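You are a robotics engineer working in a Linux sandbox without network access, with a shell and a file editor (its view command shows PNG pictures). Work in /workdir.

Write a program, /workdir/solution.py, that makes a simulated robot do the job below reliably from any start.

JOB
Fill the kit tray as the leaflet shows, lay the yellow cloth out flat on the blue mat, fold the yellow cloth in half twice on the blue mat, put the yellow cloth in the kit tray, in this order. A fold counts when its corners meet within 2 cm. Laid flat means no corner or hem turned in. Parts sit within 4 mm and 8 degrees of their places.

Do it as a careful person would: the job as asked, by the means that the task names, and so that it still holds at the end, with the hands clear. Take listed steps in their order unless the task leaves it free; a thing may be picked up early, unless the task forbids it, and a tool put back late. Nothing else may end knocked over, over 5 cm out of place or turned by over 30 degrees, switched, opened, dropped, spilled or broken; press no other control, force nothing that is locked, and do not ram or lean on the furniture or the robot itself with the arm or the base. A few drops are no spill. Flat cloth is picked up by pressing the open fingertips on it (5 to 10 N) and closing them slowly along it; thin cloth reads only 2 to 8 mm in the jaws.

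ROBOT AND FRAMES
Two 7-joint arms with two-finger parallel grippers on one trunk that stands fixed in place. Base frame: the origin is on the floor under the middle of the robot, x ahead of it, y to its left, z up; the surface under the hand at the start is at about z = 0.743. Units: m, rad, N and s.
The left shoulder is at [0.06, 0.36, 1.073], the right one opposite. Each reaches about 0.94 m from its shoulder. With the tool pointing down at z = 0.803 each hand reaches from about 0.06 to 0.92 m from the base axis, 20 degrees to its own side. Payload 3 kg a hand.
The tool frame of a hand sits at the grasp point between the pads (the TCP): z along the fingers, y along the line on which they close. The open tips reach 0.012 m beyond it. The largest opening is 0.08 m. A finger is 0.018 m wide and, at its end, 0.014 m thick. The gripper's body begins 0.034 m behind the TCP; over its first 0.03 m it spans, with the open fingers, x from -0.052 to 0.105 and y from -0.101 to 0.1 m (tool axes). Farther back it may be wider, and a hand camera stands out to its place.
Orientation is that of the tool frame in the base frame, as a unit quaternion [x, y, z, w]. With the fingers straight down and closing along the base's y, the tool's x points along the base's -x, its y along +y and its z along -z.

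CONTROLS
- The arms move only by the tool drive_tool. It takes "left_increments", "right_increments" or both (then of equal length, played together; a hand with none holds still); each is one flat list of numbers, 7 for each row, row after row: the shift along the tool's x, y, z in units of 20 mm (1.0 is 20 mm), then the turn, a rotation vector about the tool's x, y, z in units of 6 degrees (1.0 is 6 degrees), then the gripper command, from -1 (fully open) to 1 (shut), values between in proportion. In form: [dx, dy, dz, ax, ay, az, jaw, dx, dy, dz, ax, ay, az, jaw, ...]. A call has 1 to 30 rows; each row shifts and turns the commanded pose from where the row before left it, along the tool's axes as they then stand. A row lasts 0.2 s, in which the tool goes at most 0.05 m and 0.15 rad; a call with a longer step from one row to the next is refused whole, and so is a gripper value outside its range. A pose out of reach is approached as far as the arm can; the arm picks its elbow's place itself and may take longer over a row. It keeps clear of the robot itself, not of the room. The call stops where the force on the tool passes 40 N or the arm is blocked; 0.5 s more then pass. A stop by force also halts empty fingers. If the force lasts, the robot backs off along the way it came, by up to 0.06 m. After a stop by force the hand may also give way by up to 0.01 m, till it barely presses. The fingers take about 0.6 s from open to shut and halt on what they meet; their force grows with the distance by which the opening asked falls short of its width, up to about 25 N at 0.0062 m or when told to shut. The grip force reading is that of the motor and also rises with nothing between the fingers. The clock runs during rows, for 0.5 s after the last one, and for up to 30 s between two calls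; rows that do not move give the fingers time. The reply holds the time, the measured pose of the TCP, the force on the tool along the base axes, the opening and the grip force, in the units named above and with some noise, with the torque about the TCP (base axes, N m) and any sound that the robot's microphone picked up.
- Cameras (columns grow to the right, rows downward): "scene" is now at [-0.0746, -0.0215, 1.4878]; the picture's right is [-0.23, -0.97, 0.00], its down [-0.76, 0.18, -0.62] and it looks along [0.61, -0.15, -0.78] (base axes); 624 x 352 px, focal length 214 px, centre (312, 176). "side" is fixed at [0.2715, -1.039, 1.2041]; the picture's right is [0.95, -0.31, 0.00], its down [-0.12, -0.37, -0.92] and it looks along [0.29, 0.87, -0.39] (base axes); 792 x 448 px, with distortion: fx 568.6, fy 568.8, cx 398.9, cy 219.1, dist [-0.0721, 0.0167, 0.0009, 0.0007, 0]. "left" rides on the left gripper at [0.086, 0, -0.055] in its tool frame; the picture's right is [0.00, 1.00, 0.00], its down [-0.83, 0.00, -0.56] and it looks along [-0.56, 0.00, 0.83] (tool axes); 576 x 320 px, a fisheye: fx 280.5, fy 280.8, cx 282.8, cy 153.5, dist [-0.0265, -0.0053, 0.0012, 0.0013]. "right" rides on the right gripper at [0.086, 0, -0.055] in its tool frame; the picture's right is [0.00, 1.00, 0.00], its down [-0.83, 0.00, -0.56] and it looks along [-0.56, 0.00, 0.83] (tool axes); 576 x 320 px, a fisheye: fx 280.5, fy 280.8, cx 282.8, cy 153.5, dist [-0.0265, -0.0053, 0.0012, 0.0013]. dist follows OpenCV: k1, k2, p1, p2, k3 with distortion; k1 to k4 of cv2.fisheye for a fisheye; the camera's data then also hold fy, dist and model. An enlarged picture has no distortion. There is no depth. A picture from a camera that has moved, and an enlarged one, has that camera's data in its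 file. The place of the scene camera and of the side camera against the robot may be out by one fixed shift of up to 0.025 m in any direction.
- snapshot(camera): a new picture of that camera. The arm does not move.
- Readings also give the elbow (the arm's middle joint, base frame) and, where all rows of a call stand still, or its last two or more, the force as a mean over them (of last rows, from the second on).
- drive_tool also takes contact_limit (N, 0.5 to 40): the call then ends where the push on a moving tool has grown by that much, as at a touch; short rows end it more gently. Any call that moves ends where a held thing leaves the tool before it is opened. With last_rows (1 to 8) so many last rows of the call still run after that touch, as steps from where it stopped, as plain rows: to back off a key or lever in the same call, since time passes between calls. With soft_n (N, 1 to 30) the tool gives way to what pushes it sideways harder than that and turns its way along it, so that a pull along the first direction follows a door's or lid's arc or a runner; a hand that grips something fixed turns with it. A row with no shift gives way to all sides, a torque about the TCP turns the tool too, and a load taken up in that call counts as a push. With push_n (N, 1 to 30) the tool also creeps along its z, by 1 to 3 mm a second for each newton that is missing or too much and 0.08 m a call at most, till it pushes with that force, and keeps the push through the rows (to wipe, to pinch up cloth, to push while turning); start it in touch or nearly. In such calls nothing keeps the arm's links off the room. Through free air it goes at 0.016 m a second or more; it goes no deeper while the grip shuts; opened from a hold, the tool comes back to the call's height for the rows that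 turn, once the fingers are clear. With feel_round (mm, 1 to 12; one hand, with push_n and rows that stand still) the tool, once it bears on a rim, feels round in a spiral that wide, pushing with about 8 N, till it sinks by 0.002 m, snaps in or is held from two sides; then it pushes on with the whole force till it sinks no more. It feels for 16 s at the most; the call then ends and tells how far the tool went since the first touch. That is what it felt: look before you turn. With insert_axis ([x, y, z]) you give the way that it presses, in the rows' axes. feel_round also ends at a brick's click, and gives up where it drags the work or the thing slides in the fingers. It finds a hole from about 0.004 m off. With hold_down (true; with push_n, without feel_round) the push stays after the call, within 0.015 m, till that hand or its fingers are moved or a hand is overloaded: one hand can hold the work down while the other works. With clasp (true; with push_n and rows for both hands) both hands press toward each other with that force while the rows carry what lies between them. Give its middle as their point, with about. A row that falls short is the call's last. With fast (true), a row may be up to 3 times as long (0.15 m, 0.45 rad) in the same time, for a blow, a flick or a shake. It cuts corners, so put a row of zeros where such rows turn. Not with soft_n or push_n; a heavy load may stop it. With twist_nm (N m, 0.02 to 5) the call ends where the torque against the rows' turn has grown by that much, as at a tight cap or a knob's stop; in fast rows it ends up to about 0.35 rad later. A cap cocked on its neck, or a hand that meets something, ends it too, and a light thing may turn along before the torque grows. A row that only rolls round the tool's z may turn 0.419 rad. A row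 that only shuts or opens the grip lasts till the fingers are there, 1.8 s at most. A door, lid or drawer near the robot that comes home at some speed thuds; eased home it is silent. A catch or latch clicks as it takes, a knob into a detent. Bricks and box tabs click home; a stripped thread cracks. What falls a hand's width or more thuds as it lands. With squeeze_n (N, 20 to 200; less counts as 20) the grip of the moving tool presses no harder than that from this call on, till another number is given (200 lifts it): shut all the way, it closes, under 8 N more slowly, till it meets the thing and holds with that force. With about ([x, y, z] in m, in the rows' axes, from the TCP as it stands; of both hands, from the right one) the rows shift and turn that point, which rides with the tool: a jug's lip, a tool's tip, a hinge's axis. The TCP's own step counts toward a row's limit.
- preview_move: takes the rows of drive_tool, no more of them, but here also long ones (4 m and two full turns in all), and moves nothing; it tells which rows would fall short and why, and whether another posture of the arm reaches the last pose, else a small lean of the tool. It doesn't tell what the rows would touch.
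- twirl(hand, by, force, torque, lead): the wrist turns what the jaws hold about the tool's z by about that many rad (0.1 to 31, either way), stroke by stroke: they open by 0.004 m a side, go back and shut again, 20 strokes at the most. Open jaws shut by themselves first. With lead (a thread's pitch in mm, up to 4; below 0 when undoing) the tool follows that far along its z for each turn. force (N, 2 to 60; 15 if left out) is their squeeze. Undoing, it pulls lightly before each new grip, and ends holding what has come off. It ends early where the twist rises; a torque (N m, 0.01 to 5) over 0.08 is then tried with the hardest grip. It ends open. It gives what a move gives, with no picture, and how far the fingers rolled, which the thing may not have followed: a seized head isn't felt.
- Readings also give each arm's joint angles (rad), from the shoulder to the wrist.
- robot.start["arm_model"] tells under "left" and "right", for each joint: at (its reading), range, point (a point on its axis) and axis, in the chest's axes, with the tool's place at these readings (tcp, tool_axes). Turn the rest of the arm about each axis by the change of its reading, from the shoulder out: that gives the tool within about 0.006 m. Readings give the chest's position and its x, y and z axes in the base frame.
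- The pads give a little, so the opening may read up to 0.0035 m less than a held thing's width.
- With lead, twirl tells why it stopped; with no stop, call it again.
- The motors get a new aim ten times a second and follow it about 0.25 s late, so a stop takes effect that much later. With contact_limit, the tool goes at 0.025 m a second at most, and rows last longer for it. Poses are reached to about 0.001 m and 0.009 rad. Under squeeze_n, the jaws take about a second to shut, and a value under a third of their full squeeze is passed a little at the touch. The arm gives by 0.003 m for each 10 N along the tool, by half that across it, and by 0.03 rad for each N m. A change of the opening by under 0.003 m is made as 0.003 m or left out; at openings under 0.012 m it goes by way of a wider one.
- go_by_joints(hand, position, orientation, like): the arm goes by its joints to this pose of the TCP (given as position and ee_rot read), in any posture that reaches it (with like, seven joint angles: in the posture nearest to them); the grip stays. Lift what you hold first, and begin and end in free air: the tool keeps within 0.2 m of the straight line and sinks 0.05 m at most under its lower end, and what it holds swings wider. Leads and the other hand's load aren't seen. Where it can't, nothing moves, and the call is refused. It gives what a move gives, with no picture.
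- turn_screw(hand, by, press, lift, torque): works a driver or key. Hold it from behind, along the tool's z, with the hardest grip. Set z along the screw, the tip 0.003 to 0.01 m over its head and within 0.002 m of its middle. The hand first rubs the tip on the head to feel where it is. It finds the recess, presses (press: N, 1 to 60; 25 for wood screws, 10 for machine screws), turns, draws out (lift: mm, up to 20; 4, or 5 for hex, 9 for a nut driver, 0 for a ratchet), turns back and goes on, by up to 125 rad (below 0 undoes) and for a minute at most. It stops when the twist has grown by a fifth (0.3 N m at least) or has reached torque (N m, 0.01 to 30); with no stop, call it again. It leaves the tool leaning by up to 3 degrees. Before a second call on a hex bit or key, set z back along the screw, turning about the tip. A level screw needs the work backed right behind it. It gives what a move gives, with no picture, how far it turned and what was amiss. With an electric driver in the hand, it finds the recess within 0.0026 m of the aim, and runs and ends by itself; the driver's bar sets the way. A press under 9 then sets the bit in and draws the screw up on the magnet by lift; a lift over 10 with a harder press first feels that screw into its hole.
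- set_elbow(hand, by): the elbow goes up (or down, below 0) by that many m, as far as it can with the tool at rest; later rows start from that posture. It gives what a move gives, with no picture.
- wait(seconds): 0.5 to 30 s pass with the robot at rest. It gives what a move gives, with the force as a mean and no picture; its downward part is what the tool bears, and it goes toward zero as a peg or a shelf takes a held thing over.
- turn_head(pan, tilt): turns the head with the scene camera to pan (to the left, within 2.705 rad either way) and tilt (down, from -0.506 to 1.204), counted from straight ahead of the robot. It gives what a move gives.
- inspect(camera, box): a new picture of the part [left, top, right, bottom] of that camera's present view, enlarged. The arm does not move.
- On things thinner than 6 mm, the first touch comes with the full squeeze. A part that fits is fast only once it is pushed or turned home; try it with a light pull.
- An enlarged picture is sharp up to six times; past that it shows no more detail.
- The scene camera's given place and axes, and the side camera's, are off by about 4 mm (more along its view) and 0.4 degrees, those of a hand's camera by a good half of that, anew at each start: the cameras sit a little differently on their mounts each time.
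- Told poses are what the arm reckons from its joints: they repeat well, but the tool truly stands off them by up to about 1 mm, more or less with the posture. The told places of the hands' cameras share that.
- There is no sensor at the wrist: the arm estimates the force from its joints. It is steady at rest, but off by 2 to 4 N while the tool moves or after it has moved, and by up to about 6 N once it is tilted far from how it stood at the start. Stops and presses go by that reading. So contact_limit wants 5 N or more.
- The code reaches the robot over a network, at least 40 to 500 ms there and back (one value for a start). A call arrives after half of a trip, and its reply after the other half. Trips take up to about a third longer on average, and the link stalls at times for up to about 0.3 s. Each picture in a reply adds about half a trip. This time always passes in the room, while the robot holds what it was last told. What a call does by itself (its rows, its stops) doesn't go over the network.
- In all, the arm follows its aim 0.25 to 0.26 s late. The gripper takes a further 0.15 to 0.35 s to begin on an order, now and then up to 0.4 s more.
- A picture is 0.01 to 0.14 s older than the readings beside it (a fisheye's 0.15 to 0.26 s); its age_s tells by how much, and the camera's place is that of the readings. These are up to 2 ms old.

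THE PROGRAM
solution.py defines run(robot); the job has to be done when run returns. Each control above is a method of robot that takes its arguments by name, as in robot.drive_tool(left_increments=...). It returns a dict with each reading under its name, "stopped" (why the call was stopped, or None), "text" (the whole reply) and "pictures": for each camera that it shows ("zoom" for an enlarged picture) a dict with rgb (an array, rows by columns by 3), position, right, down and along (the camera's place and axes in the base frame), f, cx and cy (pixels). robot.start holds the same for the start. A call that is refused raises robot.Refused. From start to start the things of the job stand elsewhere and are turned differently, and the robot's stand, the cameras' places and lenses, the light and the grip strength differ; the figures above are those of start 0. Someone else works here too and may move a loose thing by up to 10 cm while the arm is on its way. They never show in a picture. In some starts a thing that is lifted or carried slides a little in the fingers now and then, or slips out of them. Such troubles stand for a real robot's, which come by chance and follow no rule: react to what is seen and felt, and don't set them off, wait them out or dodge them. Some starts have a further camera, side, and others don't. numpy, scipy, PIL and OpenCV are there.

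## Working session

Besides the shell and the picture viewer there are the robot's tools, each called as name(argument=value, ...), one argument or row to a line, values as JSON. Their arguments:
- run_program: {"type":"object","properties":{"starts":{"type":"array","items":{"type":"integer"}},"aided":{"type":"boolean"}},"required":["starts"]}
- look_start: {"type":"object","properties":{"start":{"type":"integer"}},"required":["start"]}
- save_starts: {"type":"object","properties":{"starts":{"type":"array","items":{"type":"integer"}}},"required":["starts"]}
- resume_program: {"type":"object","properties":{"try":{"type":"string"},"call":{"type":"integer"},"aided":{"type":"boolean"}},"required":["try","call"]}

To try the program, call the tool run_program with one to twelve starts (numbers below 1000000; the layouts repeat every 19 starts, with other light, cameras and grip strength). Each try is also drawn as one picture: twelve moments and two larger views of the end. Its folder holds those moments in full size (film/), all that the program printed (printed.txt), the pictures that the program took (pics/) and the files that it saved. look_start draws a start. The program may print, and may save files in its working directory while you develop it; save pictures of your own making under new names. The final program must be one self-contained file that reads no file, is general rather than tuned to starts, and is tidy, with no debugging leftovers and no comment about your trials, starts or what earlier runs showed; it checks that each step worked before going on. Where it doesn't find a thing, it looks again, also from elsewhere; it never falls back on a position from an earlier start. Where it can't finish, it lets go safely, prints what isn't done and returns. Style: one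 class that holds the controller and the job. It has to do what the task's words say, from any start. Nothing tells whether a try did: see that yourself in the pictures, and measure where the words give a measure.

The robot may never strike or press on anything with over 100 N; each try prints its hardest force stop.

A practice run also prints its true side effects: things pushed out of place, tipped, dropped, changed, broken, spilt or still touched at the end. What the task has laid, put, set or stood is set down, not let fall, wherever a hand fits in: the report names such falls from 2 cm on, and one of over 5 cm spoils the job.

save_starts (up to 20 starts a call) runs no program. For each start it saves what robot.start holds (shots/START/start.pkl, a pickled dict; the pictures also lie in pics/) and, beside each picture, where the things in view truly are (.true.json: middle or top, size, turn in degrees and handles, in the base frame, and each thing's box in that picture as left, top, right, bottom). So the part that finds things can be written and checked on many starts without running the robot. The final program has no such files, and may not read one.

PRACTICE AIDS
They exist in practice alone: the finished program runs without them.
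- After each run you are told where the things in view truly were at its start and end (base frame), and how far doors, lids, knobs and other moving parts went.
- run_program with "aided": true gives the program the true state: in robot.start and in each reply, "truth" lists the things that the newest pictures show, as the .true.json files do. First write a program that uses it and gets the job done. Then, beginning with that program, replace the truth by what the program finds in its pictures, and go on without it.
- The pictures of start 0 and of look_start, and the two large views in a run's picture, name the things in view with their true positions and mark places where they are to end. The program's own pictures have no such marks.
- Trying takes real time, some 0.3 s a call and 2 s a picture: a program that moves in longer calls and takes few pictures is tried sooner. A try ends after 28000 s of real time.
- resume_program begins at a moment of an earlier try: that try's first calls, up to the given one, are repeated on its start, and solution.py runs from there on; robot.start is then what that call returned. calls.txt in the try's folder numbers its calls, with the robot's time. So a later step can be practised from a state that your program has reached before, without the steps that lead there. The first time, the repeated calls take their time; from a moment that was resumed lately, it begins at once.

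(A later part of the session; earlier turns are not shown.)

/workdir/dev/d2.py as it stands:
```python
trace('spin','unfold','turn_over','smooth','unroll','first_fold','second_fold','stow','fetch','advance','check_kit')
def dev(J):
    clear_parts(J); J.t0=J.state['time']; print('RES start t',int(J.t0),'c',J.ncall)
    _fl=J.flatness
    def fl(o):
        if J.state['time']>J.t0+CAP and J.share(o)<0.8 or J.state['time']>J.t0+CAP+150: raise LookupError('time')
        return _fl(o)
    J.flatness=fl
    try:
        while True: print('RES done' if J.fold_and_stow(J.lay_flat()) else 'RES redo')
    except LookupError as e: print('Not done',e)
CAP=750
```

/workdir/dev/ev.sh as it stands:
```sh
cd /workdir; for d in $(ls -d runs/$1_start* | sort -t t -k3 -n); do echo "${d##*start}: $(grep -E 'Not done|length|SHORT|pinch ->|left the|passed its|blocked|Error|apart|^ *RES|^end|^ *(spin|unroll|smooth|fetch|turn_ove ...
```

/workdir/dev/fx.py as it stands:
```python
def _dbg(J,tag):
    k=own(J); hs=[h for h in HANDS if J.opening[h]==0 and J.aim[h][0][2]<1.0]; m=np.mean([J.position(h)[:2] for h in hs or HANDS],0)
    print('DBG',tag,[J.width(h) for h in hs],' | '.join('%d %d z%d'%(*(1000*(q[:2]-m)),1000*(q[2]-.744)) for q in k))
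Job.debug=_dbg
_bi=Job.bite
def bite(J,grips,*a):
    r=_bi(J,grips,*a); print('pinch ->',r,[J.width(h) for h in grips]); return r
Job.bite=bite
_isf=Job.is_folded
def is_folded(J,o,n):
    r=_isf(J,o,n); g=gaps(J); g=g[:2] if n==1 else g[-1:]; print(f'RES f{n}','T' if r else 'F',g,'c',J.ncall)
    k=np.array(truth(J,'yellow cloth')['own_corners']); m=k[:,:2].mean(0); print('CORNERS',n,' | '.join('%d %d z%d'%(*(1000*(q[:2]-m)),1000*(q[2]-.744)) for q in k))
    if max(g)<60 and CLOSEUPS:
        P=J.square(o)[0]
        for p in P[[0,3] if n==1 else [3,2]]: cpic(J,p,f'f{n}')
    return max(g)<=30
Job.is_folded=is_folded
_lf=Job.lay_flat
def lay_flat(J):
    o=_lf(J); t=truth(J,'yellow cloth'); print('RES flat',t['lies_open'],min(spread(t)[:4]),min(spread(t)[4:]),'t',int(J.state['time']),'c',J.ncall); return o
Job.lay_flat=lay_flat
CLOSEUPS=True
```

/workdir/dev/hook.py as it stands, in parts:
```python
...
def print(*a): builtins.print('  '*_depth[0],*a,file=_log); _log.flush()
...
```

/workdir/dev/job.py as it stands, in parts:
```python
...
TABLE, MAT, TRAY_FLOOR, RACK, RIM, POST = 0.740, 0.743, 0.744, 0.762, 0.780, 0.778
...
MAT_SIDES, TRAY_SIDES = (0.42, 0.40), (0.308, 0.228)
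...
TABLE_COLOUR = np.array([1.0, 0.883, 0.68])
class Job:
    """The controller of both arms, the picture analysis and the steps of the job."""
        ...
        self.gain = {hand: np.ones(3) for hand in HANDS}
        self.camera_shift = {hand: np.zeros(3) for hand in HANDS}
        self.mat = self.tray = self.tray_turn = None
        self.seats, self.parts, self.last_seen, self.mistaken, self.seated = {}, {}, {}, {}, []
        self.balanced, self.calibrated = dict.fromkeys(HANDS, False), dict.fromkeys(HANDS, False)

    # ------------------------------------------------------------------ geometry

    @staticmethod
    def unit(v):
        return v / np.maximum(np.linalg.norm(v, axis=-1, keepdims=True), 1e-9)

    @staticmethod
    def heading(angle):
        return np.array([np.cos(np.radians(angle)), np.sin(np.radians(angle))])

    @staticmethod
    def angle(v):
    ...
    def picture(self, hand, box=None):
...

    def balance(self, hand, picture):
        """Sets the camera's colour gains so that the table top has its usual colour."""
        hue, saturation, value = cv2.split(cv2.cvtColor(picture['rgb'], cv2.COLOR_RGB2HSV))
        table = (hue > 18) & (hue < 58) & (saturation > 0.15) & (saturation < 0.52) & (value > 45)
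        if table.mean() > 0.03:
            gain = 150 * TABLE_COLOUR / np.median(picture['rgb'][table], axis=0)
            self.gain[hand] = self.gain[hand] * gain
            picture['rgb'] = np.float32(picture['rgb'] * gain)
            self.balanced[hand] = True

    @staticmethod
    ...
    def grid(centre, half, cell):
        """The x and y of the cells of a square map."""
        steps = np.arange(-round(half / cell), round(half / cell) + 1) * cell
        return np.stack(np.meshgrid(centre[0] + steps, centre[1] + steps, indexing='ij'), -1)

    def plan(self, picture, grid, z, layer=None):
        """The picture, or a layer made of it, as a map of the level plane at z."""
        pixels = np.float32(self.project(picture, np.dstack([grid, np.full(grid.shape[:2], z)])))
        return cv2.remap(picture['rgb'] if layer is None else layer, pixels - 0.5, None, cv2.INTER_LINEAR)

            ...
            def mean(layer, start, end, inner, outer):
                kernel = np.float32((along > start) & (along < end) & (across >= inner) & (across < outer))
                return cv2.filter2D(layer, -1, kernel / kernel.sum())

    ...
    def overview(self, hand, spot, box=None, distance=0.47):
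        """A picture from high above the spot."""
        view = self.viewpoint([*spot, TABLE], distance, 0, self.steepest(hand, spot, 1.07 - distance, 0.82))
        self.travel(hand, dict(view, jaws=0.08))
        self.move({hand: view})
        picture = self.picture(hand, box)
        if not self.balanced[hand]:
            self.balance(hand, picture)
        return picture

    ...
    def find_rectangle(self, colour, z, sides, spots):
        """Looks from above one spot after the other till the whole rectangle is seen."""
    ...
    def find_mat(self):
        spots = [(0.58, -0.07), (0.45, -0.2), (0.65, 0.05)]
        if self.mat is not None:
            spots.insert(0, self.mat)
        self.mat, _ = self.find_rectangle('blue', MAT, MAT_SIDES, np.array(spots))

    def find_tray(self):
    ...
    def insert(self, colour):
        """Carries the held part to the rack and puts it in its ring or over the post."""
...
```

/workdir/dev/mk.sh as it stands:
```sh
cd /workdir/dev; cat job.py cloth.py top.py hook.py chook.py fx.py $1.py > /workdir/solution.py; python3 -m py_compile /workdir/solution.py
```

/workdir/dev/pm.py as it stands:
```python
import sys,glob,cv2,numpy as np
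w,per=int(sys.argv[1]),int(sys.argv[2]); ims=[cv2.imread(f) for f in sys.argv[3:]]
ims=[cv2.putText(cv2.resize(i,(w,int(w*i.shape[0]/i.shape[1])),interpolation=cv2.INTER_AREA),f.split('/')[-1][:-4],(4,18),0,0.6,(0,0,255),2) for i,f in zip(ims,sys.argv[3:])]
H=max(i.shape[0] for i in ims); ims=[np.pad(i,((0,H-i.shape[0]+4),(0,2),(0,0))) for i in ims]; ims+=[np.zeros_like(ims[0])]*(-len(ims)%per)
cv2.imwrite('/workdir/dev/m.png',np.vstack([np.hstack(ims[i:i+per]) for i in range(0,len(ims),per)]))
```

View /workdir/dev/m.png

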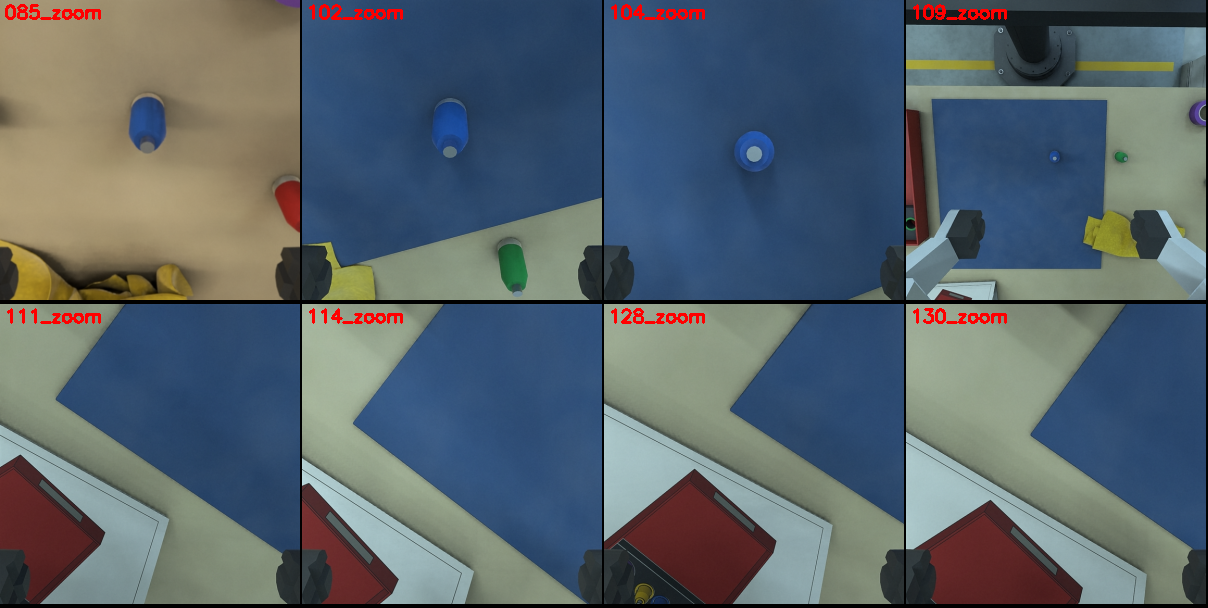

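```bash
cd /workdir; ls shots | tr '\n' ' '; cat > dev/bal.py <<'EOF'
import glob,cv2,numpy as np,os,json,sys
T=np.array([1.0,0.883,0.68])
def old(rgb):
    h,s,v=cv2.split(cv2.cvtColor(rgb,cv2.COLOR_RGB2HSV)); t=(h>18)&(h<58)&(s>0.15)&(s<0.52)&(v>45)
    return t.mean(),(150*T/np.median(rgb[t],axis=0) if t.mean()>0.03 else np.ones(3))
def new(rgb):
    g=np.ones(3)
    for hues,least in(((5,110),0.1),((25,55),0.2)):
        b=np.float32(rgb*g); h,s,v=cv2.split(cv2.cvtColor(b,cv2.COLOR_RGB2HSV)); t=(h>hues[0])&(h<hues[1])&(s>least)&(s<0.55)&(v>45)
        if t.mean()>0.03: g=g*150*T/np.median(b[t],axis=0)
    return t.mean(),g
seen=set()
for d in sorted(glob.glob('runs/*_start*'),reverse=True):
    st=int(d.split('start')[-1])
    f=sorted(glob.glob(d+'/pics/00[1-9]_right.png'))
    if st in seen or not f: continue
    seen.add(st); rgb=np.float32(cv2.imread(f[0])[...,::-1]); a,g=old(rgb); b,G=new(rgb); c=150*T/G; hsv=cv2.cvtColor(np.float32(c[None,None]),cv2.COLOR_RGB2HSV)[0,0]
    print(st,round(a,2),np.round(g/g[1],2),round(b,2),np.round(G/G[1],2),np.round(hsv,2))
EOF
python3 dev/bal.py | sort -n
```

```text
0 1 10 11 12 13 14 15 16 17 18 2 3 4 5 6 7 8 9 0 0.33 [1. 1. 1.] 0.33 [1. 1. 1.] [ 38.3    0.32 148.  ]
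1 0.5 [1.01 1.   1.02] 0.36 [0.99 1.   1.06] [ 39.64   0.36 154.  ]
2 0.38 [1.   1.   0.96] 0.38 [1.   1.   0.96] [ 36.23   0.29 182.  ]
3 0.3 [1.02 1.   0.94] 0.3 [1.02 1.   0.94] [ 37.5    0.26 151.  ]
4 0.34 [1.01 1.   0.95] 0.34 [1.01 1.   0.95] [ 36.92   0.28 139.  ]
6 0.32 [0.99 1.   1.01] 0.29 [0.99 1.   1.02] [ 37.24   0.34 169.  ]
7 0.46 [1.01 1.   1.01] 0.39 [0.99 1.   1.03] [ 38.49   0.34 155.  ]
9 0.52 [0.96 1.   0.99] 0.38 [0.94 1.   1.02] [ 33.     0.38 160.  ]
11 0.45 [0.97 1.   0.97] 0.36 [0.96 1.   1.01] [ 34.29   0.35 140.  ]
12 0.28 [1.02 1.   0.98] 0.27 [1.02 1.   0.98] [ 40.47   0.29 147.  ]
13 0.42 [0.98 1.   1.01] 0.35 [0.96 1.   1.03] [ 35.36   0.36 155.  ]
14 0.52 [1.   1.   1.03] 0.42 [0.98 1.   1.05] [ 38.28   0.36 160.  ]
15 0.29 [1.01 1.   0.98] 0.29 [1.01 1.   0.98] [ 38.3   0.3 159. ]
16 0.39 [0.98 1.   0.97] 0.36 [0.97 1.   0.99] [ 34.44   0.33 164.  ]
17 0.55 [0.97 1.   1.03] 0.42 [0.97 1.   1.04] [ 36.21   0.37 157.  ]
19 0.37 [0.99 1.   1.02] 0.33 [0.99 1.   1.04] [ 38.67   0.35 129.  ]
20 0.34 [1.   1.   1.02] 0.29 [0.98 1.   1.04] [ 38.08   0.36 145.  ]
21 0.44 [1.   1.   1.03] 0.37 [0.99 1.   1.04] [ 38.49   0.35 151.  ]
22 0.31 [1.01 1.   1.  ] 0.31 [1. 1. 1.] [ 38.4    0.32 157.  ]
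26 0.48 [0.99 1.   1.02] 0.39 [0.98 1.   1.04] [ 37.74   0.36 173.  ]
28 0.46 [0.97 1.   1.02] 0.34 [0.96 1.   1.04] [ 35.82   0.37 181.  ]
30 0.36 [0.99 1.   0.97] 0.36 [0.99 1.   0.97] [ 35.51   0.3  162.  ]
32 0.5 [0.98 1.   1.03] 0.35 [0.96 1.   1.07] [ 36.67   0.39 139.  ]
33 0.44 [0.98 1.   1.01] 0.42 [0.98 1.   1.01] [ 36.52   0.34 136.  ]
34 0.3 [0.96 1.   0.98] 0.29 [0.96 1.   0.98] [ 32.86   0.33 128.  ]
35 0.36 [1.   1.   1.01] 0.33 [0.99 1.   1.02] [ 37.65   0.34 151.  ]
36 0.41 [1.07 1.   0.97] 0.41 [1.07 1.   0.97] [ 47.37   0.25 151.  ]
38 0.51 [0.96 1.   1.03] 0.33 [0.94 1.   1.07] [ 34.74   0.4  143.  ]
39 0.29 [1.04 1.   0.98] 0.29 [1.04 1.   0.98] [ 41.67   0.28 129.  ]
40 0.54 [0.98 1.   1.05] 0.39 [0.98 1.   1.09] [ 39.     0.39 153.  ]
41 0.36 [1. 1. 1.] 0.32 [0.98 1.   1.01] [ 36.67   0.34 160.  ]
42 0.44 [0.98 1.   0.99] 0.39 [0.98 1.   1.02] [ 36.47   0.35 147.  ]
43 0.33 [1.05 1.   0.98] 0.33 [1.05 1.   0.98] [ 43.08   0.27 144.  ]
44 0.55 [0.99 1.   1.02] 0.34 [0.96 1.   1.06] [ 36.19   0.39 163.  ]
45 0.48 [0.99 1.   1.02] 0.39 [0.98 1.   1.03] [ 36.67   0.36 151.  ]
46 0.41 [0.97 1.   1.01] 0.33 [0.95 1.   1.01] [ 33.19   0.36 130.  ]
47 0.0 [1. 1. 1.] 0.32 [1.24 1.   0.89] [ 97.5    0.13 120.  ]
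48 0.39 [1.02 1.   0.97] 0.39 [1.02 1.   0.97] [ 38.46   0.29 135.  ]
49 0.36 [1.01 1.   0.99] 0.35 [1.01 1.   0.99] [ 39.18   0.31 159.  ]
```

```bash
cd /workdir; cat >> dev/bal.py <<'EOF'
print('----')
src=open('dev/job.py').read(); ns={}; exec(src,ns); Job=ns['Job']; J=Job.__new__(Job)
M={0:(.61,-.12),1:(.66,-.07),2:(.51,-.02),3:(.61,-.02),4:(.61,-.12),5:(.61,-.12),8:(.61,-.12),6:(.66,-.07),12:(.66,-.07),7:(.56,-.17),10:(.56,-.17),9:(.56,.03),11:(.56,-.12),13:(.56,-.07),14:(.46,-.12),17:(.46,-.12),15:(.66,-.02),16:(.61,-.02),18:(.61,-.02)}
seen=set()
for d in sorted(glob.glob('runs/*_start*'),reverse=True):
    st=int(d.split('start')[-1]); f=sorted(glob.glob(d+'/pics/00[1-9]_right.png'))
    if st in seen or not f: continue
    seen.add(st); rgb=np.float32(cv2.imread(f[0])[...,::-1]); p=json.load(open(f[0][:-3]+'json')); p={k:(np.array(v) if isinstance(v,list) else v) for k,v in p.items()}; p['rgb']=rgb
    b=J.plan(p,J.grid(np.array(M[st%19])+[-0.08,0.33],0.11,0.005),0.74).reshape(-1,3); b=b[b.min(1)>20]; c=np.median(b,0); G=150*T/c; a,g=old(rgb)
    print('G',st,len(b),np.round(g,2),np.round(G,2),np.round(G/g/(G/g)[1],2))
EOF
python3 dev/bal.py | grep "^G" | sort -k2 -n;  python3 dev/pm.py 576 2 runs/096_start47/pics/{000_right,004_right,000_left,000_scene}.png
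```

```text
G 0 2019 [1.01 1.01 1.01] [1. 1. 1.] [1. 1. 1.]
G 1 2002 [1.01 1.   1.02] [0.96 0.99 1.07] [0.96 1.   1.05]
G 2 2025 [0.82 0.82 0.79] [0.82 0.82 0.78] [1.   1.   0.99]
G 3 2016 [0.99 0.97 0.92] [0.97 0.94 0.88] [1.01 1.   1.  ]
G 4 2012 [1.08 1.07 1.02] [1.11 1.1  1.05] [0.99 1.   0.99]
G 6 2018 [0.9  0.91 0.92] [0.9  0.92 0.95] [0.99 1.   1.02]
G 7 2020 [0.97 0.97 0.98] [0.97 0.98 1.01] [0.98 1.   1.01]
G 9 2008 [0.96 1.   0.99] [0.92 0.97 1.  ] [0.99 1.   1.05]
G 11 2010 [1.08 1.11 1.09] [1.04 1.09 1.1 ] [0.99 1.   1.03]
G 12 2016 [1.02 1.   0.98] [1.01 1.   0.98] [0.99 1.   1.  ]
G 13 2012 [0.98 1.   1.01] [0.95 0.98 1.01] [0.99 1.   1.02]
G 14 1946 [0.94 0.95 0.97] [0.93 0.94 0.97] [0.99 1.   1.01]
G 15 2025 [0.94 0.93 0.91] [0.96 0.95 0.92] [1.   1.   0.99]
G 16 2024 [0.93 0.95 0.92] [0.91 0.94 0.92] [0.99 1.   1.01]
G 17 1944 [0.96 0.98 1.01] [0.92 0.95 0.99] [0.99 1.   1.01]
G 19 2003 [1.16 1.17 1.2 ] [1.15 1.17 1.21] [0.99 1.   1.01]
G 20 2001 [1.06 1.06 1.09] [1.04 1.07 1.11] [0.98 1.   1.01]
G 21 2014 [0.99 1.   1.03] [0.98 0.99 1.02] [0.99 1.   1.  ]
G 22 2015 [0.96 0.95 0.95] [0.93 0.93 0.92] [1. 1. 1.]
G 26 2025 [0.87 0.88 0.9 ] [0.88 0.89 0.92] [1.   1.   1.01]
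G 28 2017 [0.84 0.87 0.88] [0.8  0.83 0.87] [0.99 1.   1.03]
G 30 2015 [0.93 0.93 0.9 ] [0.91 0.91 0.89] [1.   1.   1.01]
G 32 2001 [1.1  1.12 1.16] [1.06 1.1  1.2 ] [0.97 1.   1.05]
G 33 1949 [1.1  1.12 1.13] [1.08 1.1  1.1 ] [1.   1.   0.99]
G 34 2014 [1.17 1.22 1.19] [1.17 1.22 1.19] [1. 1. 1.]
G 35 2022 [1.   1.   1.01] [0.99 1.   1.  ] [0.99 1.   0.99]
G 36 1943 [0.99 0.93 0.9 ] [0.97 0.91 0.88] [1.   1.   0.99]
G 38 2003 [1.08 1.12 1.16] [1.04 1.1  1.18] [0.98 1.   1.04]
G 39 2002 [1.16 1.12 1.1 ] [1.18 1.14 1.11] [0.99 1.   0.99]
G 40 2006 [0.99 1.01 1.06] [0.95 0.97 1.05] [0.99 1.   1.02]
G 41 2017 [0.95 0.95 0.95] [0.89 0.9  0.9 ] [1.   1.   1.01]
G 42 2008 [1.03 1.06 1.05] [1.01 1.05 1.09] [0.99 1.   1.04]
G 43 2017 [1.04 1.   0.97] [1.03 0.98 0.96] [1. 1. 1.]
G 44 2010 [0.97 0.97 0.99] [0.9  0.95 1.03] [0.95 1.   1.07]
G 45 2015 [1.   1.01 1.03] [0.99 1.02 1.05] [0.98 1.   1.01]
G 46 1992 [1.17 1.2  1.21] [1.16 1.21 1.23] [0.98 1.   1.01]
G 47 1998 [1. 1. 1.] [1.33 1.08 0.96] [1.23 1.   0.89]
G 48 2013 [1.11 1.09 1.06] [1.09 1.08 1.04] [1. 1. 1.]
G 49 2014 [0.94 0.93 0.93] [0.96 0.96 0.96] [1.   1.   1.01]
```

View /workdir/dev/m.png

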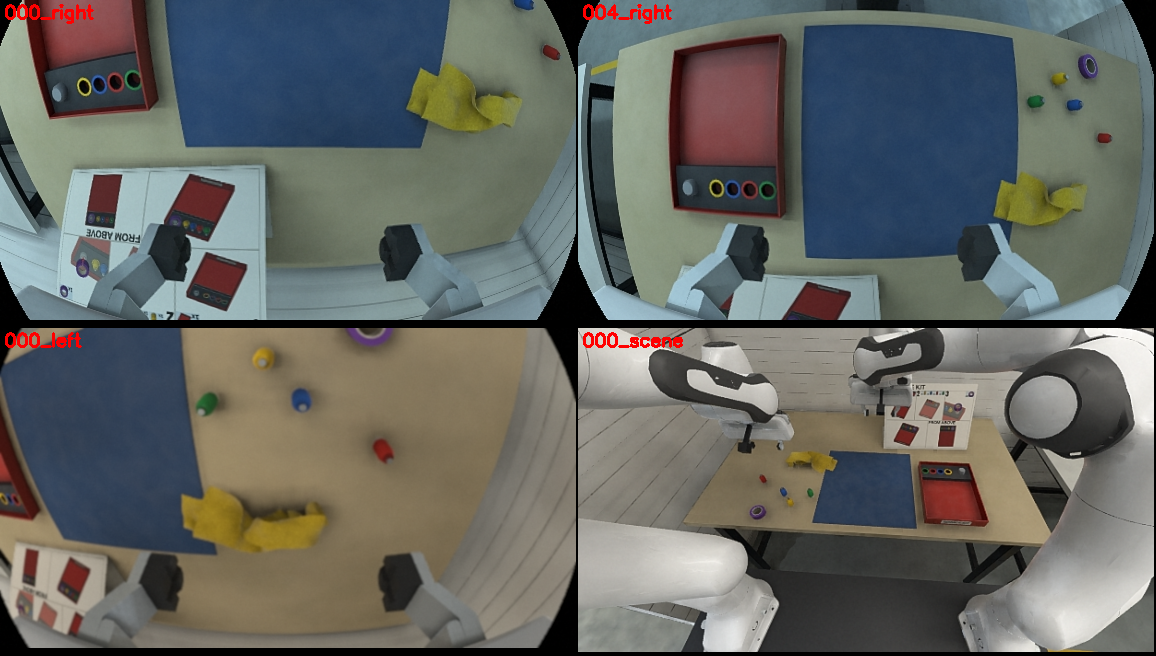

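```bash
cd /workdir; python3 - <<'EOF'
import re
j=open('dev/job.py').read()
a=j.index('    def balance(self'); b=j.index('    @staticmethod\n    def project')
j=j[:a]+'''    def balance(self, hand, picture):
        """Sets the camera's colour gains so that the table top to the left of the mat has its usual colour."""
        table = self.plan(picture, self.grid(self.mat + [-0.08, 0.33], 0.11, 0.005), TABLE).reshape(-1, 3)
        table = table[table.min(axis=1) > 20]
        if len(table) > 1000:
            self.gain[hand] = 150 * TABLE_COLOUR / np.median(table, axis=0)
            picture['rgb'] = np.float32(picture['rgb'] * self.gain[hand])
            self.balanced[hand] = True

'''+j[b:]
j=j.replace("        if not self.balanced[hand]:\n","        if self.mat is not None and not self.balanced[hand]:\n")
j=j.replace('''        spots = [(0.58, -0.07), (0.45, -0.2), (0.65, 0.05)]
        if self.mat is not None:
            spots.insert(0, self.mat)
        self.mat, _ = self.find_rectangle('blue', MAT, MAT_SIDES, np.array(spots))
''','''        """Finds the mat, and once more in balanced colours."""
        self.mat, _ = self.find_rectangle('blue', MAT, MAT_SIDES, np.array([(0.58, -0.07), (0.45, -0.2), (0.65, 0.05)]))
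        self.mat, _ = self.find_rectangle('blue', MAT, MAT_SIDES, self.mat + [(0, 0), (-0.05, 0.05)])
''')
open('dev/job.py','w').write(j)
EOF
sed -i 's/^CAP=.*/CAP=650/' dev/d2.py; sh dev/mk.sh d2
```

```text
(no output)
```

run_program(
  starts=[50,51,52,53,54,55,56,57,58,59,60,64],
  aided=true,
)

```text
start 50: the program ran to its end; ended at 916 s after 389 calls; force stops 1, the hardest at 42 N; side effects: none; picture: runs/104_start50/film.png
truly, at the start (base frame, m): green service fuse middle [0.69, 0.303, 0.765], turned 58.0 degrees; red service fuse middle [0.561, 0.197, 0.765], turned 121.0 degrees; blue service fuse middle [0.441, 0.405, 0.765], turned -136.0 degrees; yellow service fuse middle [0.658, 0.201, 0.765], turned 131.0 degrees; purple tape roll middle [0.482, 0.228, 0.749], turned 173.0 degrees; yellow cloth middle [0.737, 0.304, 0.759], its own corners [[0.769, 0.417, 0.741], [0.735, 0.335, 0.741], [0.662, 0.188, 0.74], [0.707, 0.302, 0.778]], 22% lying open; blue mat top [0.66, -0.07, 0.743], turned -90.0 degrees; kit tray top [0.59, -0.415, 0.744], turned -90.0 degrees; kit tray middle [0.63, -0.415, 0.76], turned -90.0 degrees
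truly, at the end (base frame, m): green service fuse middle [0.667, 0.611, 0.765], turned -11.0 degrees; red service fuse middle [0.602, 0.611, 0.765], turned 48.0 degrees; blue service fuse middle [0.543, 0.611, 0.765], turned 129.0 degrees; yellow service fuse middle [0.482, 0.612, 0.765], turned 56.0 degrees; purple tape roll middle [0.458, -0.114, 0.752], turned -114.0 degrees; yellow cloth middle [0.624, 0.039, 0.754], its own corners [[0.73, 0.075, 0.755], [0.533, 0.083, 0.767], [0.528, -0.057, 0.75], [0.752, -0.027, 0.744]], 40% lying open; blue mat top [0.66, -0.07, 0.743], turned -90.0 degrees; kit tray top [0.59, -0.415, 0.744], turned -90.0 degrees

start 51: the program ran to its end; ended at 334 s after 134 calls; force stops 0; side effects: none; picture: runs/104_start51/film.png
truly, at the start (base frame, m): green service fuse middle [0.515, 0.286, 0.765], turned -145.0 degrees; red service fuse middle [0.492, 0.34, 0.765], turned 35.0 degrees; blue service fuse middle [0.385, 0.276, 0.765], turned 121.0 degrees; yellow service fuse middle [0.453, 0.168, 0.765], turned 53.0 degrees; purple tape roll middle [0.441, 0.429, 0.749], turned -129.0 degrees; yellow cloth middle [0.649, 0.293, 0.757], its own corners [[0.666, 0.39, 0.741], [0.646, 0.3, 0.741], [0.603, 0.157, 0.741], [0.578, 0.321, 0.742]], 26% lying open; blue mat top [0.56, -0.07, 0.743], turned -90.0 degrees; kit tray top [0.49, -0.415, 0.744], turned -90.0 degrees
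truly, at the end (base frame, m): green service fuse middle [0.558, 0.608, 0.765], turned 135.0 degrees; red service fuse middle [0.502, 0.61, 0.765], turned -20.0 degrees; blue service fuse middle [0.439, 0.609, 0.765], turned 46.0 degrees; yellow service fuse middle [0.381, 0.609, 0.765], turned -16.0 degrees; purple tape roll middle [0.627, 0.608, 0.749], turned 131.0 degrees; yellow cloth middle [0.535, -0.072, 0.745], its own corners [[0.483, -0.229, 0.744], [0.464, 0.066, 0.752], [0.496, 0.081, 0.744], [0.481, -0.212, 0.744]], 50% lying open; blue mat top [0.56, -0.07, 0.743], turned -90.0 degrees; kit tray top [0.49, -0.415, 0.744], turned -90.0 degrees
EXC ^^^^^^^^
  File "solution.py", line 1355, in is_folded
    for p in P[[0,3] if n==1 else [3,2]]: cpic(J,p,f'f{n}')
                                          ^^^^
NameError: name 'cpic' is not defined

start 52: the program ran to its end; ended at 733 s after 307 calls; force stops 4, the hardest at 40 N; side effects: none; picture: runs/104_start52/film.png
truly, at the start (base frame, m): green service fuse middle [0.336, 0.154, 0.765], turned 149.0 degrees; red service fuse middle [0.286, 0.209, 0.765], turned -110.0 degrees; blue service fuse middle [0.436, 0.285, 0.765], turned -32.0 degrees; yellow service fuse middle [0.267, 0.127, 0.765], turned 150.0 degrees; purple tape roll middle [0.411, 0.202, 0.749], turned -94.0 degrees; yellow cloth middle [0.585, 0.233, 0.759], its own corners [[0.637, 0.33, 0.741], [0.594, 0.263, 0.74], [0.512, 0.119, 0.741], [0.492, 0.223, 0.741]], 24% lying open; blue mat top [0.46, -0.12, 0.743], turned -90.0 degrees; kit tray top [0.39, -0.465, 0.744], turned -90.0 degrees; kit tray middle [0.43, -0.465, 0.76], turned -90.0 degrees; service kit leaflet middle [0.838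, -0.326, 0.873], turned -79.0 degrees
truly, at the end (base frame, m): green service fuse middle [0.529, 0.562, 0.765], turned 96.0 degrees; red service fuse middle [0.474, 0.562, 0.765], turned -165.0 degrees; blue service fuse middle [0.372, 0.242, 0.751], turned 11.0 degrees; yellow service fuse middle [0.362, 0.563, 0.765], turned 167.0 degrees; purple tape roll middle [0.421, 0.2, 0.749], turned -91.0 degrees; yellow cloth middle [0.49, -0.115, 0.746], its own corners [[0.422, -0.268, 0.744], [0.427, -0.248, 0.761], [0.428, 0.034, 0.752], [0.416, 0.024, 0.744]], 50% lying open; blue mat top [0.46, -0.12, 0.743], turned -90.0 degrees; kit tray top [0.39, -0.465, 0.744], turned -90.0 degrees
EXC ^^^^^^^^
  File "solution.py", line 1355, in is_folded
    for p in P[[0,3] if n==1 else [3,2]]: cpic(J,p,f'f{n}')
                                          ^^^^
NameError: name 'cpic' is not defined

start 53: the program ran to its end; ended at 758 s after 298 calls; force stops 0; side effects: none; picture: runs/104_start53/film.png
truly, at the start (base frame, m): green service fuse middle [0.674, 0.309, 0.765], turned 35.0 degrees; red service fuse middle [0.527, 0.264, 0.765], turned 65.0 degrees; blue service fuse middle [0.563, 0.342, 0.765], turned -23.0 degrees; yellow service fuse middle [0.568, 0.479, 0.765], turned -172.0 degrees; purple tape roll middle [0.603, 0.266, 0.749], turned -117.0 degrees; yellow cloth middle [0.792, 0.292, 0.759], its own corners [[0.838, 0.385, 0.741], [0.802, 0.308, 0.74], [0.694, 0.208, 0.741], [0.843, 0.267, 0.741]], 22% lying open; blue mat top [0.66, -0.02, 0.743], turned -90.0 degrees; kit tray top [0.59, -0.365, 0.744], turned -90.0 degrees
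truly, at the end (base frame, m): green service fuse middle [0.663, 0.659, 0.765], turned -52.0 degrees; red service fuse middle [0.605, 0.657, 0.765], turned -15.0 degrees; blue service fuse middle [0.555, 0.632, 0.751], turned -171.0 degrees; yellow service fuse middle [0.486, 0.657, 0.765], turned 83.0 degrees; purple tape roll middle [0.733, 0.658, 0.749], turned 162.0 degrees; yellow cloth middle [0.66, -0.015, 0.747], its own corners [[0.768, 0.081, 0.764], [0.796, -0.119, 0.746], [0.537, -0.162, 0.755], [0.575, 0.088, 0.744]], 73% lying open; blue mat top [0.66, -0.02, 0.743], turned -90.0 degrees; kit tray top [0.59, -0.365, 0.744], turned -90.0 degrees

start 54: the program ran to its end; ended at 625 s after 260 calls; force stops 0; side effects: none; picture: runs/104_start54/film.png
truly, at the start (base frame, m): green service fuse middle [0.521, 0.247, 0.765], turned 8.0 degrees; red service fuse middle [0.546, 0.29, 0.765], turned 177.0 degrees; blue service fuse middle [0.462, 0.262, 0.765], turned 171.0 degrees; yellow service fuse middle [0.413, 0.237, 0.765], turned -166.0 degrees; purple tape roll middle [0.472, 0.363, 0.749], turned 141.0 degrees; yellow cloth middle [0.732, 0.346, 0.756], its own corners [[0.754, 0.438, 0.741], [0.71, 0.357, 0.741], [0.652, 0.242, 0.741], [0.678, 0.28, 0.777]], 20% lying open; blue mat top [0.61, -0.02, 0.743], turned -90.0 degrees; kit tray top [0.54, -0.365, 0.744], turned -90.0 degrees; kit tray middle [0.58, -0.365, 0.76], turned -90.0 degrees; service kit leaflet middle [0.971, -0.269, 0.873], turned -94.0 degrees
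truly, at the end (base frame, m): green service fuse middle [0.611, 0.657, 0.765], turned -69.0 degrees; red service fuse middle [0.553, 0.658, 0.765], turned 45.0 degrees; blue service fuse middle [0.493, 0.659, 0.765], turned 96.0 degrees; yellow service fuse middle [0.433, 0.659, 0.765], turned 103.0 degrees; purple tape roll middle [0.679, 0.658, 0.749], turned 50.0 degrees; yellow cloth middle [0.607, -0.016, 0.746], its own corners [[0.523, -0.163, 0.745], [0.525, -0.151, 0.744], [0.567, 0.142, 0.746], [0.553, 0.127, 0.744]], 51% lying open; blue mat top [0.61, -0.02, 0.743], turned -90.0 degrees; kit tray top [0.54, -0.365, 0.744], turned -90.0 degrees
EXC ^^^^^^^^
  File "solution.py", line 1355, in is_folded
    for p in P[[0,3] if n==1 else [3,2]]: cpic(J,p,f'f{n}')
                                          ^^^^
NameError: name 'cpic' is not defined

start 55: the program ran to its end; ended at 366 s after 149 calls; force stops 0; side effects: none; picture: runs/104_start55/film.png
truly, at the start (base frame, m): green service fuse middle [0.419, 0.115, 0.765], turned 167.0 degrees; red service fuse middle [0.306, 0.157, 0.765], turned -94.0 degrees; blue service fuse middle [0.479, 0.327, 0.765], turned -166.0 degrees; yellow service fuse middle [0.286, 0.219, 0.765], turned 103.0 degrees; purple tape roll middle [0.36, 0.225, 0.749], turned -71.0 degrees; yellow cloth middle [0.539, 0.237, 0.759], its own corners [[0.542, 0.339, 0.741], [0.524, 0.254, 0.741], [0.486, 0.104, 0.753], [0.591, 0.218, 0.741]], 21% lying open; blue mat top [0.46, -0.12, 0.743], turned -90.0 degrees; kit tray top [0.39, -0.465, 0.744], turned -90.0 degrees; service kit leaflet middle [0.833, -0.389, 0.873], turned -98.0 degrees; kit tray middle [0.43, -0.465, 0.76], turned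 -90.0 degrees
truly, at the end (base frame, m): green service fuse middle [0.531, 0.554, 0.765], turned 112.0 degrees; red service fuse middle [0.472, 0.555, 0.765], turned -142.0 degrees; blue service fuse middle [0.414, 0.559, 0.765], turned 107.0 degrees; yellow service fuse middle [0.352, 0.557, 0.765], turned 44.0 degrees; purple tape roll middle [0.32, 0.306, 0.749], turned -66.0 degrees; yellow cloth middle [0.492, -0.12, 0.746], its own corners [[0.42, 0.028, 0.751], [0.426, -0.26, 0.762], [0.423, -0.269, 0.748], [0.451, 0.021, 0.744]], 52% lying open; blue mat top [0.46, -0.12, 0.743], turned -90.0 degrees; kit tray top [0.39, -0.465, 0.744], turned -90.0 degrees
EXC ^^^^^^^^
  File "solution.py", line 1355, in is_folded
    for p in P[[0,3] if n==1 else [3,2]]: cpic(J,p,f'f{n}')
                                          ^^^^
NameError: name 'cpic' is not defined

start 56: the program ran to its end; ended at 415 s after 165 calls; force stops 0; side effects: none; picture: runs/104_start56/film.png
truly, at the start (base frame, m): green service fuse middle [0.559, 0.381, 0.765], turned 142.0 degrees; red service fuse middle [0.501, 0.335, 0.765], turned -7.0 degrees; blue service fuse middle [0.427, 0.222, 0.765], turned 41.0 degrees; yellow service fuse middle [0.606, 0.239, 0.765], turned 105.0 degrees; purple tape roll middle [0.495, 0.274, 0.749], turned -87.0 degrees; yellow cloth middle [0.727, 0.315, 0.757], its own corners [[0.724, 0.417, 0.741], [0.691, 0.339, 0.741], [0.688, 0.187, 0.741], [0.652, 0.282, 0.749]], 24% lying open; blue mat top [0.61, -0.02, 0.743], turned -90.0 degrees; kit tray top [0.54, -0.365, 0.744], turned -90.0 degrees
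truly, at the end (base frame, m): green service fuse middle [0.601, 0.565, 0.765], turned 74.0 degrees; red service fuse middle [0.561, 0.661, 0.765], turned -95.0 degrees; blue service fuse middle [0.493, 0.662, 0.765], turned -28.0 degrees; yellow service fuse middle [0.434, 0.662, 0.765], turned 26.0 degrees; purple tape roll middle [0.683, 0.665, 0.749], turned -166.0 degrees; yellow cloth middle [0.591, -0.021, 0.745], its own corners [[0.527, -0.171, 0.75], [0.519, 0.125, 0.744], [0.519, 0.127, 0.744], [0.526, -0.166, 0.75]], 50% lying open; blue mat top [0.61, -0.02, 0.743], turned -90.0 degrees; kit tray top [0.54, -0.365, 0.744], turned -90.0 degrees
EXC ^^^^^^^^
  File "solution.py", line 1355, in is_folded
    for p in P[[0,3] if n==1 else [3,2]]: cpic(J,p,f'f{n}')
                                          ^^^^
NameError: name 'cpic' is not defined

start 57: the program ran to its end; ended at 449 s after 187 calls; force stops 0; side effects: none; picture: runs/104_start57/film.png
truly, at the start (base frame, m): green service fuse middle [0.41, 0.199, 0.765], turned 63.0 degrees; red service fuse middle [0.522, 0.177, 0.765], turned 118.0 degrees; blue service fuse middle [0.424, 0.317, 0.765], turned -141.0 degrees; yellow service fuse middle [0.505, 0.12, 0.765], turned -28.0 degrees; purple tape roll middle [0.525, 0.256, 0.749], turned 45.0 degrees; yellow cloth middle [0.716, 0.13, 0.76], its own corners [[0.717, 0.244, 0.742], [0.683, 0.173, 0.741], [0.669, -0.004, 0.744], [0.754, 0.129, 0.755]], 22% lying open; blue mat top [0.61, -0.12, 0.743], turned -90.0 degrees; kit tray top [0.54, -0.465, 0.744], turned -90.0 degrees; kit tray middle [0.58, -0.465, 0.76], turned -90.0 degrees
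truly, at the end (base frame, m): green service fuse middle [0.612, 0.561, 0.765], turned -3.0 degrees; red service fuse middle [0.552, 0.561, 0.765], turned 47.0 degrees; blue service fuse middle [0.493, 0.56, 0.765], turned 135.0 degrees; yellow service fuse middle [0.43, 0.56, 0.765], turned -47.0 degrees; purple tape roll middle [0.679, 0.562, 0.749], turned -33.0 degrees; yellow cloth middle [0.623, -0.121, 0.745], its own corners [[0.57, 0.039, 0.744], [0.545, -0.255, 0.751], [0.558, -0.273, 0.751], [0.564, 0.019, 0.745]], 50% lying open; blue mat top [0.61, -0.12, 0.743], turned -90.0 degrees; kit tray top [0.54, -0.465, 0.744], turned -90.0 degrees
EXC ^^^^^^^^
  File "solution.py", line 1355, in is_folded
    for p in P[[0,3] if n==1 else [3,2]]: cpic(J,p,f'f{n}')
                                          ^^^^
NameError: name 'cpic' is not defined

start 58: the program ran to its end; ended at 682 s after 269 calls; force stops 0; side effects: none; picture: runs/104_start58/film.png
truly, at the start (base frame, m): green service fuse middle [0.555, 0.367, 0.765], turned 113.0 degrees; red service fuse middle [0.491, 0.33, 0.765], turned 100.0 degrees; blue service fuse middle [0.611, 0.164, 0.765], turned -81.0 degrees; yellow service fuse middle [0.492, 0.249, 0.765], turned -9.0 degrees; purple tape roll middle [0.579, 0.275, 0.749], turned 74.0 degrees; yellow cloth middle [0.803, 0.257, 0.758], its own corners [[0.84, 0.346, 0.741], [0.787, 0.278, 0.741], [0.7, 0.189, 0.741], [0.892, 0.2, 0.742]], 26% lying open; blue mat top [0.66, -0.07, 0.743], turned -90.0 degrees; kit tray top [0.59, -0.415, 0.744], turned -90.0 degrees
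truly, at the end (base frame, m): green service fuse middle [0.665, 0.61, 0.765], turned 22.0 degrees; red service fuse middle [0.604, 0.61, 0.765], turned 14.0 degrees; blue service fuse middle [0.544, 0.612, 0.765], turned -151.0 degrees; yellow service fuse middle [0.485, 0.609, 0.765], turned -66.0 degrees; purple tape roll middle [0.731, 0.608, 0.749], turned -12.0 degrees; yellow cloth middle [0.659, -0.07, 0.747], its own corners [[0.587, 0.084, 0.744], [0.592, 0.063, 0.744], [0.621, -0.231, 0.749], [0.584, -0.208, 0.744]], 49% lying open; blue mat top [0.66, -0.07, 0.743], turned -90.0 degrees; kit tray top [0.59, -0.415, 0.744], turned -90.0 degrees
EXC ^^^^^^^^
  File "solution.py", line 1355, in is_folded
    for p in P[[0,3] if n==1 else [3,2]]: cpic(J,p,f'f{n}')
                                          ^^^^
NameError: name 'cpic' is not defined

start 59: the program ran to its end; ended at 601 s after 251 calls; force stops 0; side effects: none; picture: runs/104_start59/film.png
truly, at the start (base frame, m): green service fuse middle [0.355, 0.205, 0.765], turned 42.0 degrees; red service fuse middle [0.437, 0.375, 0.765], turned 46.0 degrees; blue service fuse middle [0.3, 0.24, 0.765], turned -159.0 degrees; yellow service fuse middle [0.318, 0.287, 0.765], turned 104.0 degrees; purple tape roll middle [0.479, 0.291, 0.749], turned -55.0 degrees; yellow cloth middle [0.579, 0.257, 0.757], its own corners [[0.621, 0.357, 0.741], [0.572, 0.292, 0.74], [0.484, 0.179, 0.744], [0.62, 0.239, 0.743]], 20% lying open; blue mat top [0.51, -0.02, 0.743], turned -90.0 degrees; kit tray top [0.44, -0.365, 0.744], turned -90.0 degrees; kit tray middle [0.48, -0.365, 0.76], turned -90.0 degrees
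truly, at the end (base frame, m): green service fuse middle [0.529, 0.657, 0.765], turned -20.0 degrees; red service fuse middle [0.474, 0.657, 0.765], turned -46.0 degrees; blue service fuse middle [0.3, 0.24, 0.765], turned -159.0 degrees; yellow service fuse middle [0.353, 0.658, 0.765], turned -31.0 degrees; purple tape roll middle [0.596, 0.659, 0.749], turned -135.0 degrees; yellow cloth middle [0.493, -0.019, 0.745], its own corners [[0.433, 0.133, 0.744], [0.422, -0.164, 0.746], [0.419, -0.16, 0.746], [0.428, 0.128, 0.744]], 50% lying open; blue mat top [0.51, -0.02, 0.743], turned -90.0 degrees; kit tray top [0.44, -0.365, 0.744], turned -90.0 degrees
EXC ^^^^^^^^
  File "solution.py", line 1355, in is_folded
    for p in P[[0,3] if n==1 else [3,2]]: cpic(J,p,f'f{n}')
                                          ^^^^
NameError: name 'cpic' is not defined

start 60: the program ran to its end; ended at 844 s after 293 calls; force stops 0; side effects: none; picture: runs/104_start60/film.png
truly, at the start (base frame, m): green service fuse middle [0.537, 0.388, 0.765], turned -107.0 degrees; red service fuse middle [0.542, 0.439, 0.765], turned 121.0 degrees; blue service fuse middle [0.452, 0.457, 0.765], turned 46.0 degrees; yellow service fuse middle [0.428, 0.223, 0.765], turned 49.0 degrees; purple tape roll middle [0.519, 0.29, 0.749], turned 51.0 degrees; yellow cloth middle [0.706, 0.252, 0.758], its own corners [[0.742, 0.346, 0.741], [0.7, 0.27, 0.741], [0.62, 0.17, 0.744], [0.647, 0.289, 0.741]], 24% lying open; blue mat top [0.61, -0.02, 0.743], turned -90.0 degrees; kit tray top [0.54, -0.365, 0.744], turned -90.0 degrees; kit tray middle [0.58, -0.365, 0.76], turned -90.0 degrees; service kit leaflet middle [0.959, -0.228, 0.873], turned -88.0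 degrees
truly, at the end (base frame, m): green service fuse middle [0.615, 0.663, 0.765], turned 162.0 degrees; red service fuse middle [0.554, 0.661, 0.765], turned -27.0 degrees; blue service fuse middle [0.493, 0.663, 0.765], turned -55.0 degrees; yellow service fuse middle [0.434, 0.663, 0.765], turned -18.0 degrees; purple tape roll middle [0.681, 0.662, 0.749], turned -30.0 degrees; yellow cloth middle [0.634, -0.018, 0.748], its own corners [[0.768, -0.108, 0.744], [0.516, -0.115, 0.744], [0.558, -0.061, 0.766], [0.767, 0.097, 0.744]], 58% lying open; blue mat top [0.61, -0.02, 0.743], turned -90.0 degrees; kit tray top [0.54, -0.365, 0.744], turned -90.0 degrees

start 64: the program ran to its end; ended at 372 s after 144 calls; force stops 0; side effects: sk green fuse on the floor; picture: runs/104_start64/film.png
truly, at the start (base frame, m): green service fuse middle [0.37, 0.237, 0.765], turned 173.0 degrees; red service fuse middle [0.402, 0.105, 0.765], turned 164.0 degrees; blue service fuse middle [0.452, 0.141, 0.765], turned -154.0 degrees; yellow service fuse middle [0.472, 0.047, 0.765], turned -91.0 degrees; purple tape roll middle [0.557, 0.17, 0.749], turned -172.0 degrees; yellow cloth middle [0.681, 0.112, 0.759], its own corners [[0.714, 0.197, 0.741], [0.679, 0.109, 0.74], [0.588, 0.018, 0.744], [0.622, 0.169, 0.742]], 25% lying open; blue mat top [0.56, -0.17, 0.743], turned -90.0 degrees; kit tray top [0.49, -0.515, 0.744], turned -90.0 degrees; kit tray middle [0.53, -0.515, 0.76], turned -90.0 degrees
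truly, at the end (base frame, m): green service fuse middle [0.57, 0.54, 0.011], turned -116.0 degrees; red service fuse middle [0.509, 0.51, 0.765], turned 106.0 degrees; blue service fuse middle [0.443, 0.509, 0.765], turned 114.0 degrees; yellow service fuse middle [0.383, 0.51, 0.765], turned -141.0 degrees; purple tape roll middle [0.607, 0.418, 0.749], turned 129.0 degrees; yellow cloth middle [0.54, -0.171, 0.745], its own corners [[0.468, -0.024, 0.751], [0.47, -0.318, 0.751], [0.473, -0.321, 0.744], [0.472, -0.029, 0.749]], 49% lying open; blue mat top [0.56, -0.17, 0.743], turned -90.0 degrees; kit tray top [0.49, -0.515, 0.744], turned -90.0 degrees
EXC ^^^^^^^^
  File "solution.py", line 1355, in is_folded
    for p in P[[0,3] if n==1 else [3,2]]: cpic(J,p,f'f{n}')
                                          ^^^^
NameError: name 'cpic' is not defined
```

```bash
cd /workdir; sh dev/ev.sh 104 | sed -E 's/ +/ /g' | cut -c1-900
```

```text
50: start t 75 c 25 unfold p L0.284 p L0.277 p L0.256 SHORT pF[0.0449] FORCE pF[0.0615] pF[0.0566] unfold p L0.222 p L0.301 p L0.307 p A231-245T p A170-196T turn_over1 spin1 unfold p L0.286 p L0.304 p L0.278 p L0.224 p L0.240 p L0.261 unfold p L0.300 p L0.250 p L0.286 pF[0.0] p L0.237 p L0.177 p L0.281 p A226-245T SHORT pF[0.0451] SHORT pF[0.0621] p SHORT Not done time 
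51: start t 73 c 24 unfold p L0.265 pF[0.0] p L0.333 LOST p A271-309T p A198-215T turn_over3 p A230-241T smooth-1 flat 0.98 289 411 t 293 c 117 p f1 T [17, 35] c 134 NameError: name 'cpic' is not defined 
52: LOST FORCE start t 71 c 25 unfold p L0.241 p L0.224 p L0.313 p A265-315F p SHORT SHORT unfold p L0.292 p L0.256 p L0.283 p L0.223 p L0.268 FORCE pF[0.0461] FORCE pF[0.0623] FORCE pF[0.076] unfold p L0.253 p L0.311 p A259-309F p A210-236F unroll0 unroll2 turn_over2 spin2 p A239-25F unroll0 flat 0.98 281 401 t 695 c 290 p f1 T [15, 20] c 307 NameError: name 'cpic' is not defined 
53: start t 78 c 24 unfold p L0.341 p A276-311T p A173-196T turn_over3 p A209-218T turn_over2 spin2 p A213-228F turn_over3 p A216-224T unroll1 turn_over3 p A239-247F unfold p L0.291 p L0.315 p A246-292T p A187-209T LOST turn_over0 spin0 turn_over3 spin3 turn_over3 spin3 p A225-240F unfold p L0.331 p A266-315F p A187-200T Not done time 
54: start t 78 c 24 unfold p L0.288 p L0.300 p L0.243 p L0.215 pF[0.0] LOST pF[0.0] p L0.206 LOST p L0.260 unfold p L0.279 p L0.362 LOST p A282-314T p A221-24F turn_over3 p A231-240T unroll2 turn_over3 p A242-25F unroll3 smooth-1 flat 0.97 291 408 t 583 c 243 p f1 T [12, 20] c 260 NameError: name 'cpic' is not defined 
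55: start t 75 c 24 unfold p L0.262 p L0.358 p A280-318T p A166-188T turn_over3 p A232-247F unroll0 smooth-1 smooth1 flat 0.98 286 398 t 327 c 132 p f1 T [9, 31] c 149 NameError: name 'cpic' is not defined 
56: LOST start t 74 c 25 unfold p L0.252 p L0.291 p L0.316 p A265-312F p A155-173T turn_over0 spin0 p A235-245T unroll0 smooth-1 flat 0.98 282 402 t 375 c 148 p f1 T [2, 5] c 165 NameError: name 'cpic' is not defined 
57: start t 74 c 25 unfold p L0.322 p A271-307T p A188-195T turn_over0 spin0 p A244-250F unroll3 smooth-1 smooth1 turn_over3 p A226-232T smooth-1 smooth1 unroll2 flat 0.99 284 403 t 406 c 170 p f1 F [20, 22] c 187 NameError: name 'cpic' is not defined 
58: start t 75 c 25 unfold p L0.311 p A234-282F p SHORT unfold p L0.333 p A266-306T p A181-194T unfold p L0.340 p A268-317F p A157-174T turn_over3 p A200-214F turn_over3 p A229-240F unroll1 unroll3 turn_over3 p A240-25F unroll0 smooth-1 smooth1 flat 0.97 287 405 t 638 c 252 p f1 F [21, 43] c 269 NameError: name 'cpic' is not defined 
59: SHORT start t 75 c 24 unfold p L0.274 pF[0.0] LOST p L0.213 p L0.232 p L0.299 p A226-231T p SHORT unfold p L0.304 p L0.330 p A265-297T p A198-218T turn_over0 spin0 turn_over0 spin0 p A219-227T smooth-1 smooth1 flat 0.98 284 410 t 557 c 234 p f1 T [5, 7] c 251 NameError: name 'cpic' is not defined 
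60: start t 88 c 25 unfold p L0.293 p L0.348 p A272-308T p A206-215T unfold p L0.338 p A262-294T p A177-217F turn_over3 p A236-249F turn_over2 spin2 turn_over0 spin0 p A184-199F unfold p L0.291 p L0.250 p L0.259 p L0.194 p L0.196 p L0.274 p A211-261F p A144-184F Not done time 
64: BLOCK LOST start t 78 c 24 unfold p L0.230 pF[0.0008] p L0.316 p A255-301T p A185-214T turn_over3 p A221-236F unroll3 smooth-1 flat 0.98 288 412 t 331 c 127 p f1 T [4, 6] c 144 NameError: name 'cpic' is not defined 
```

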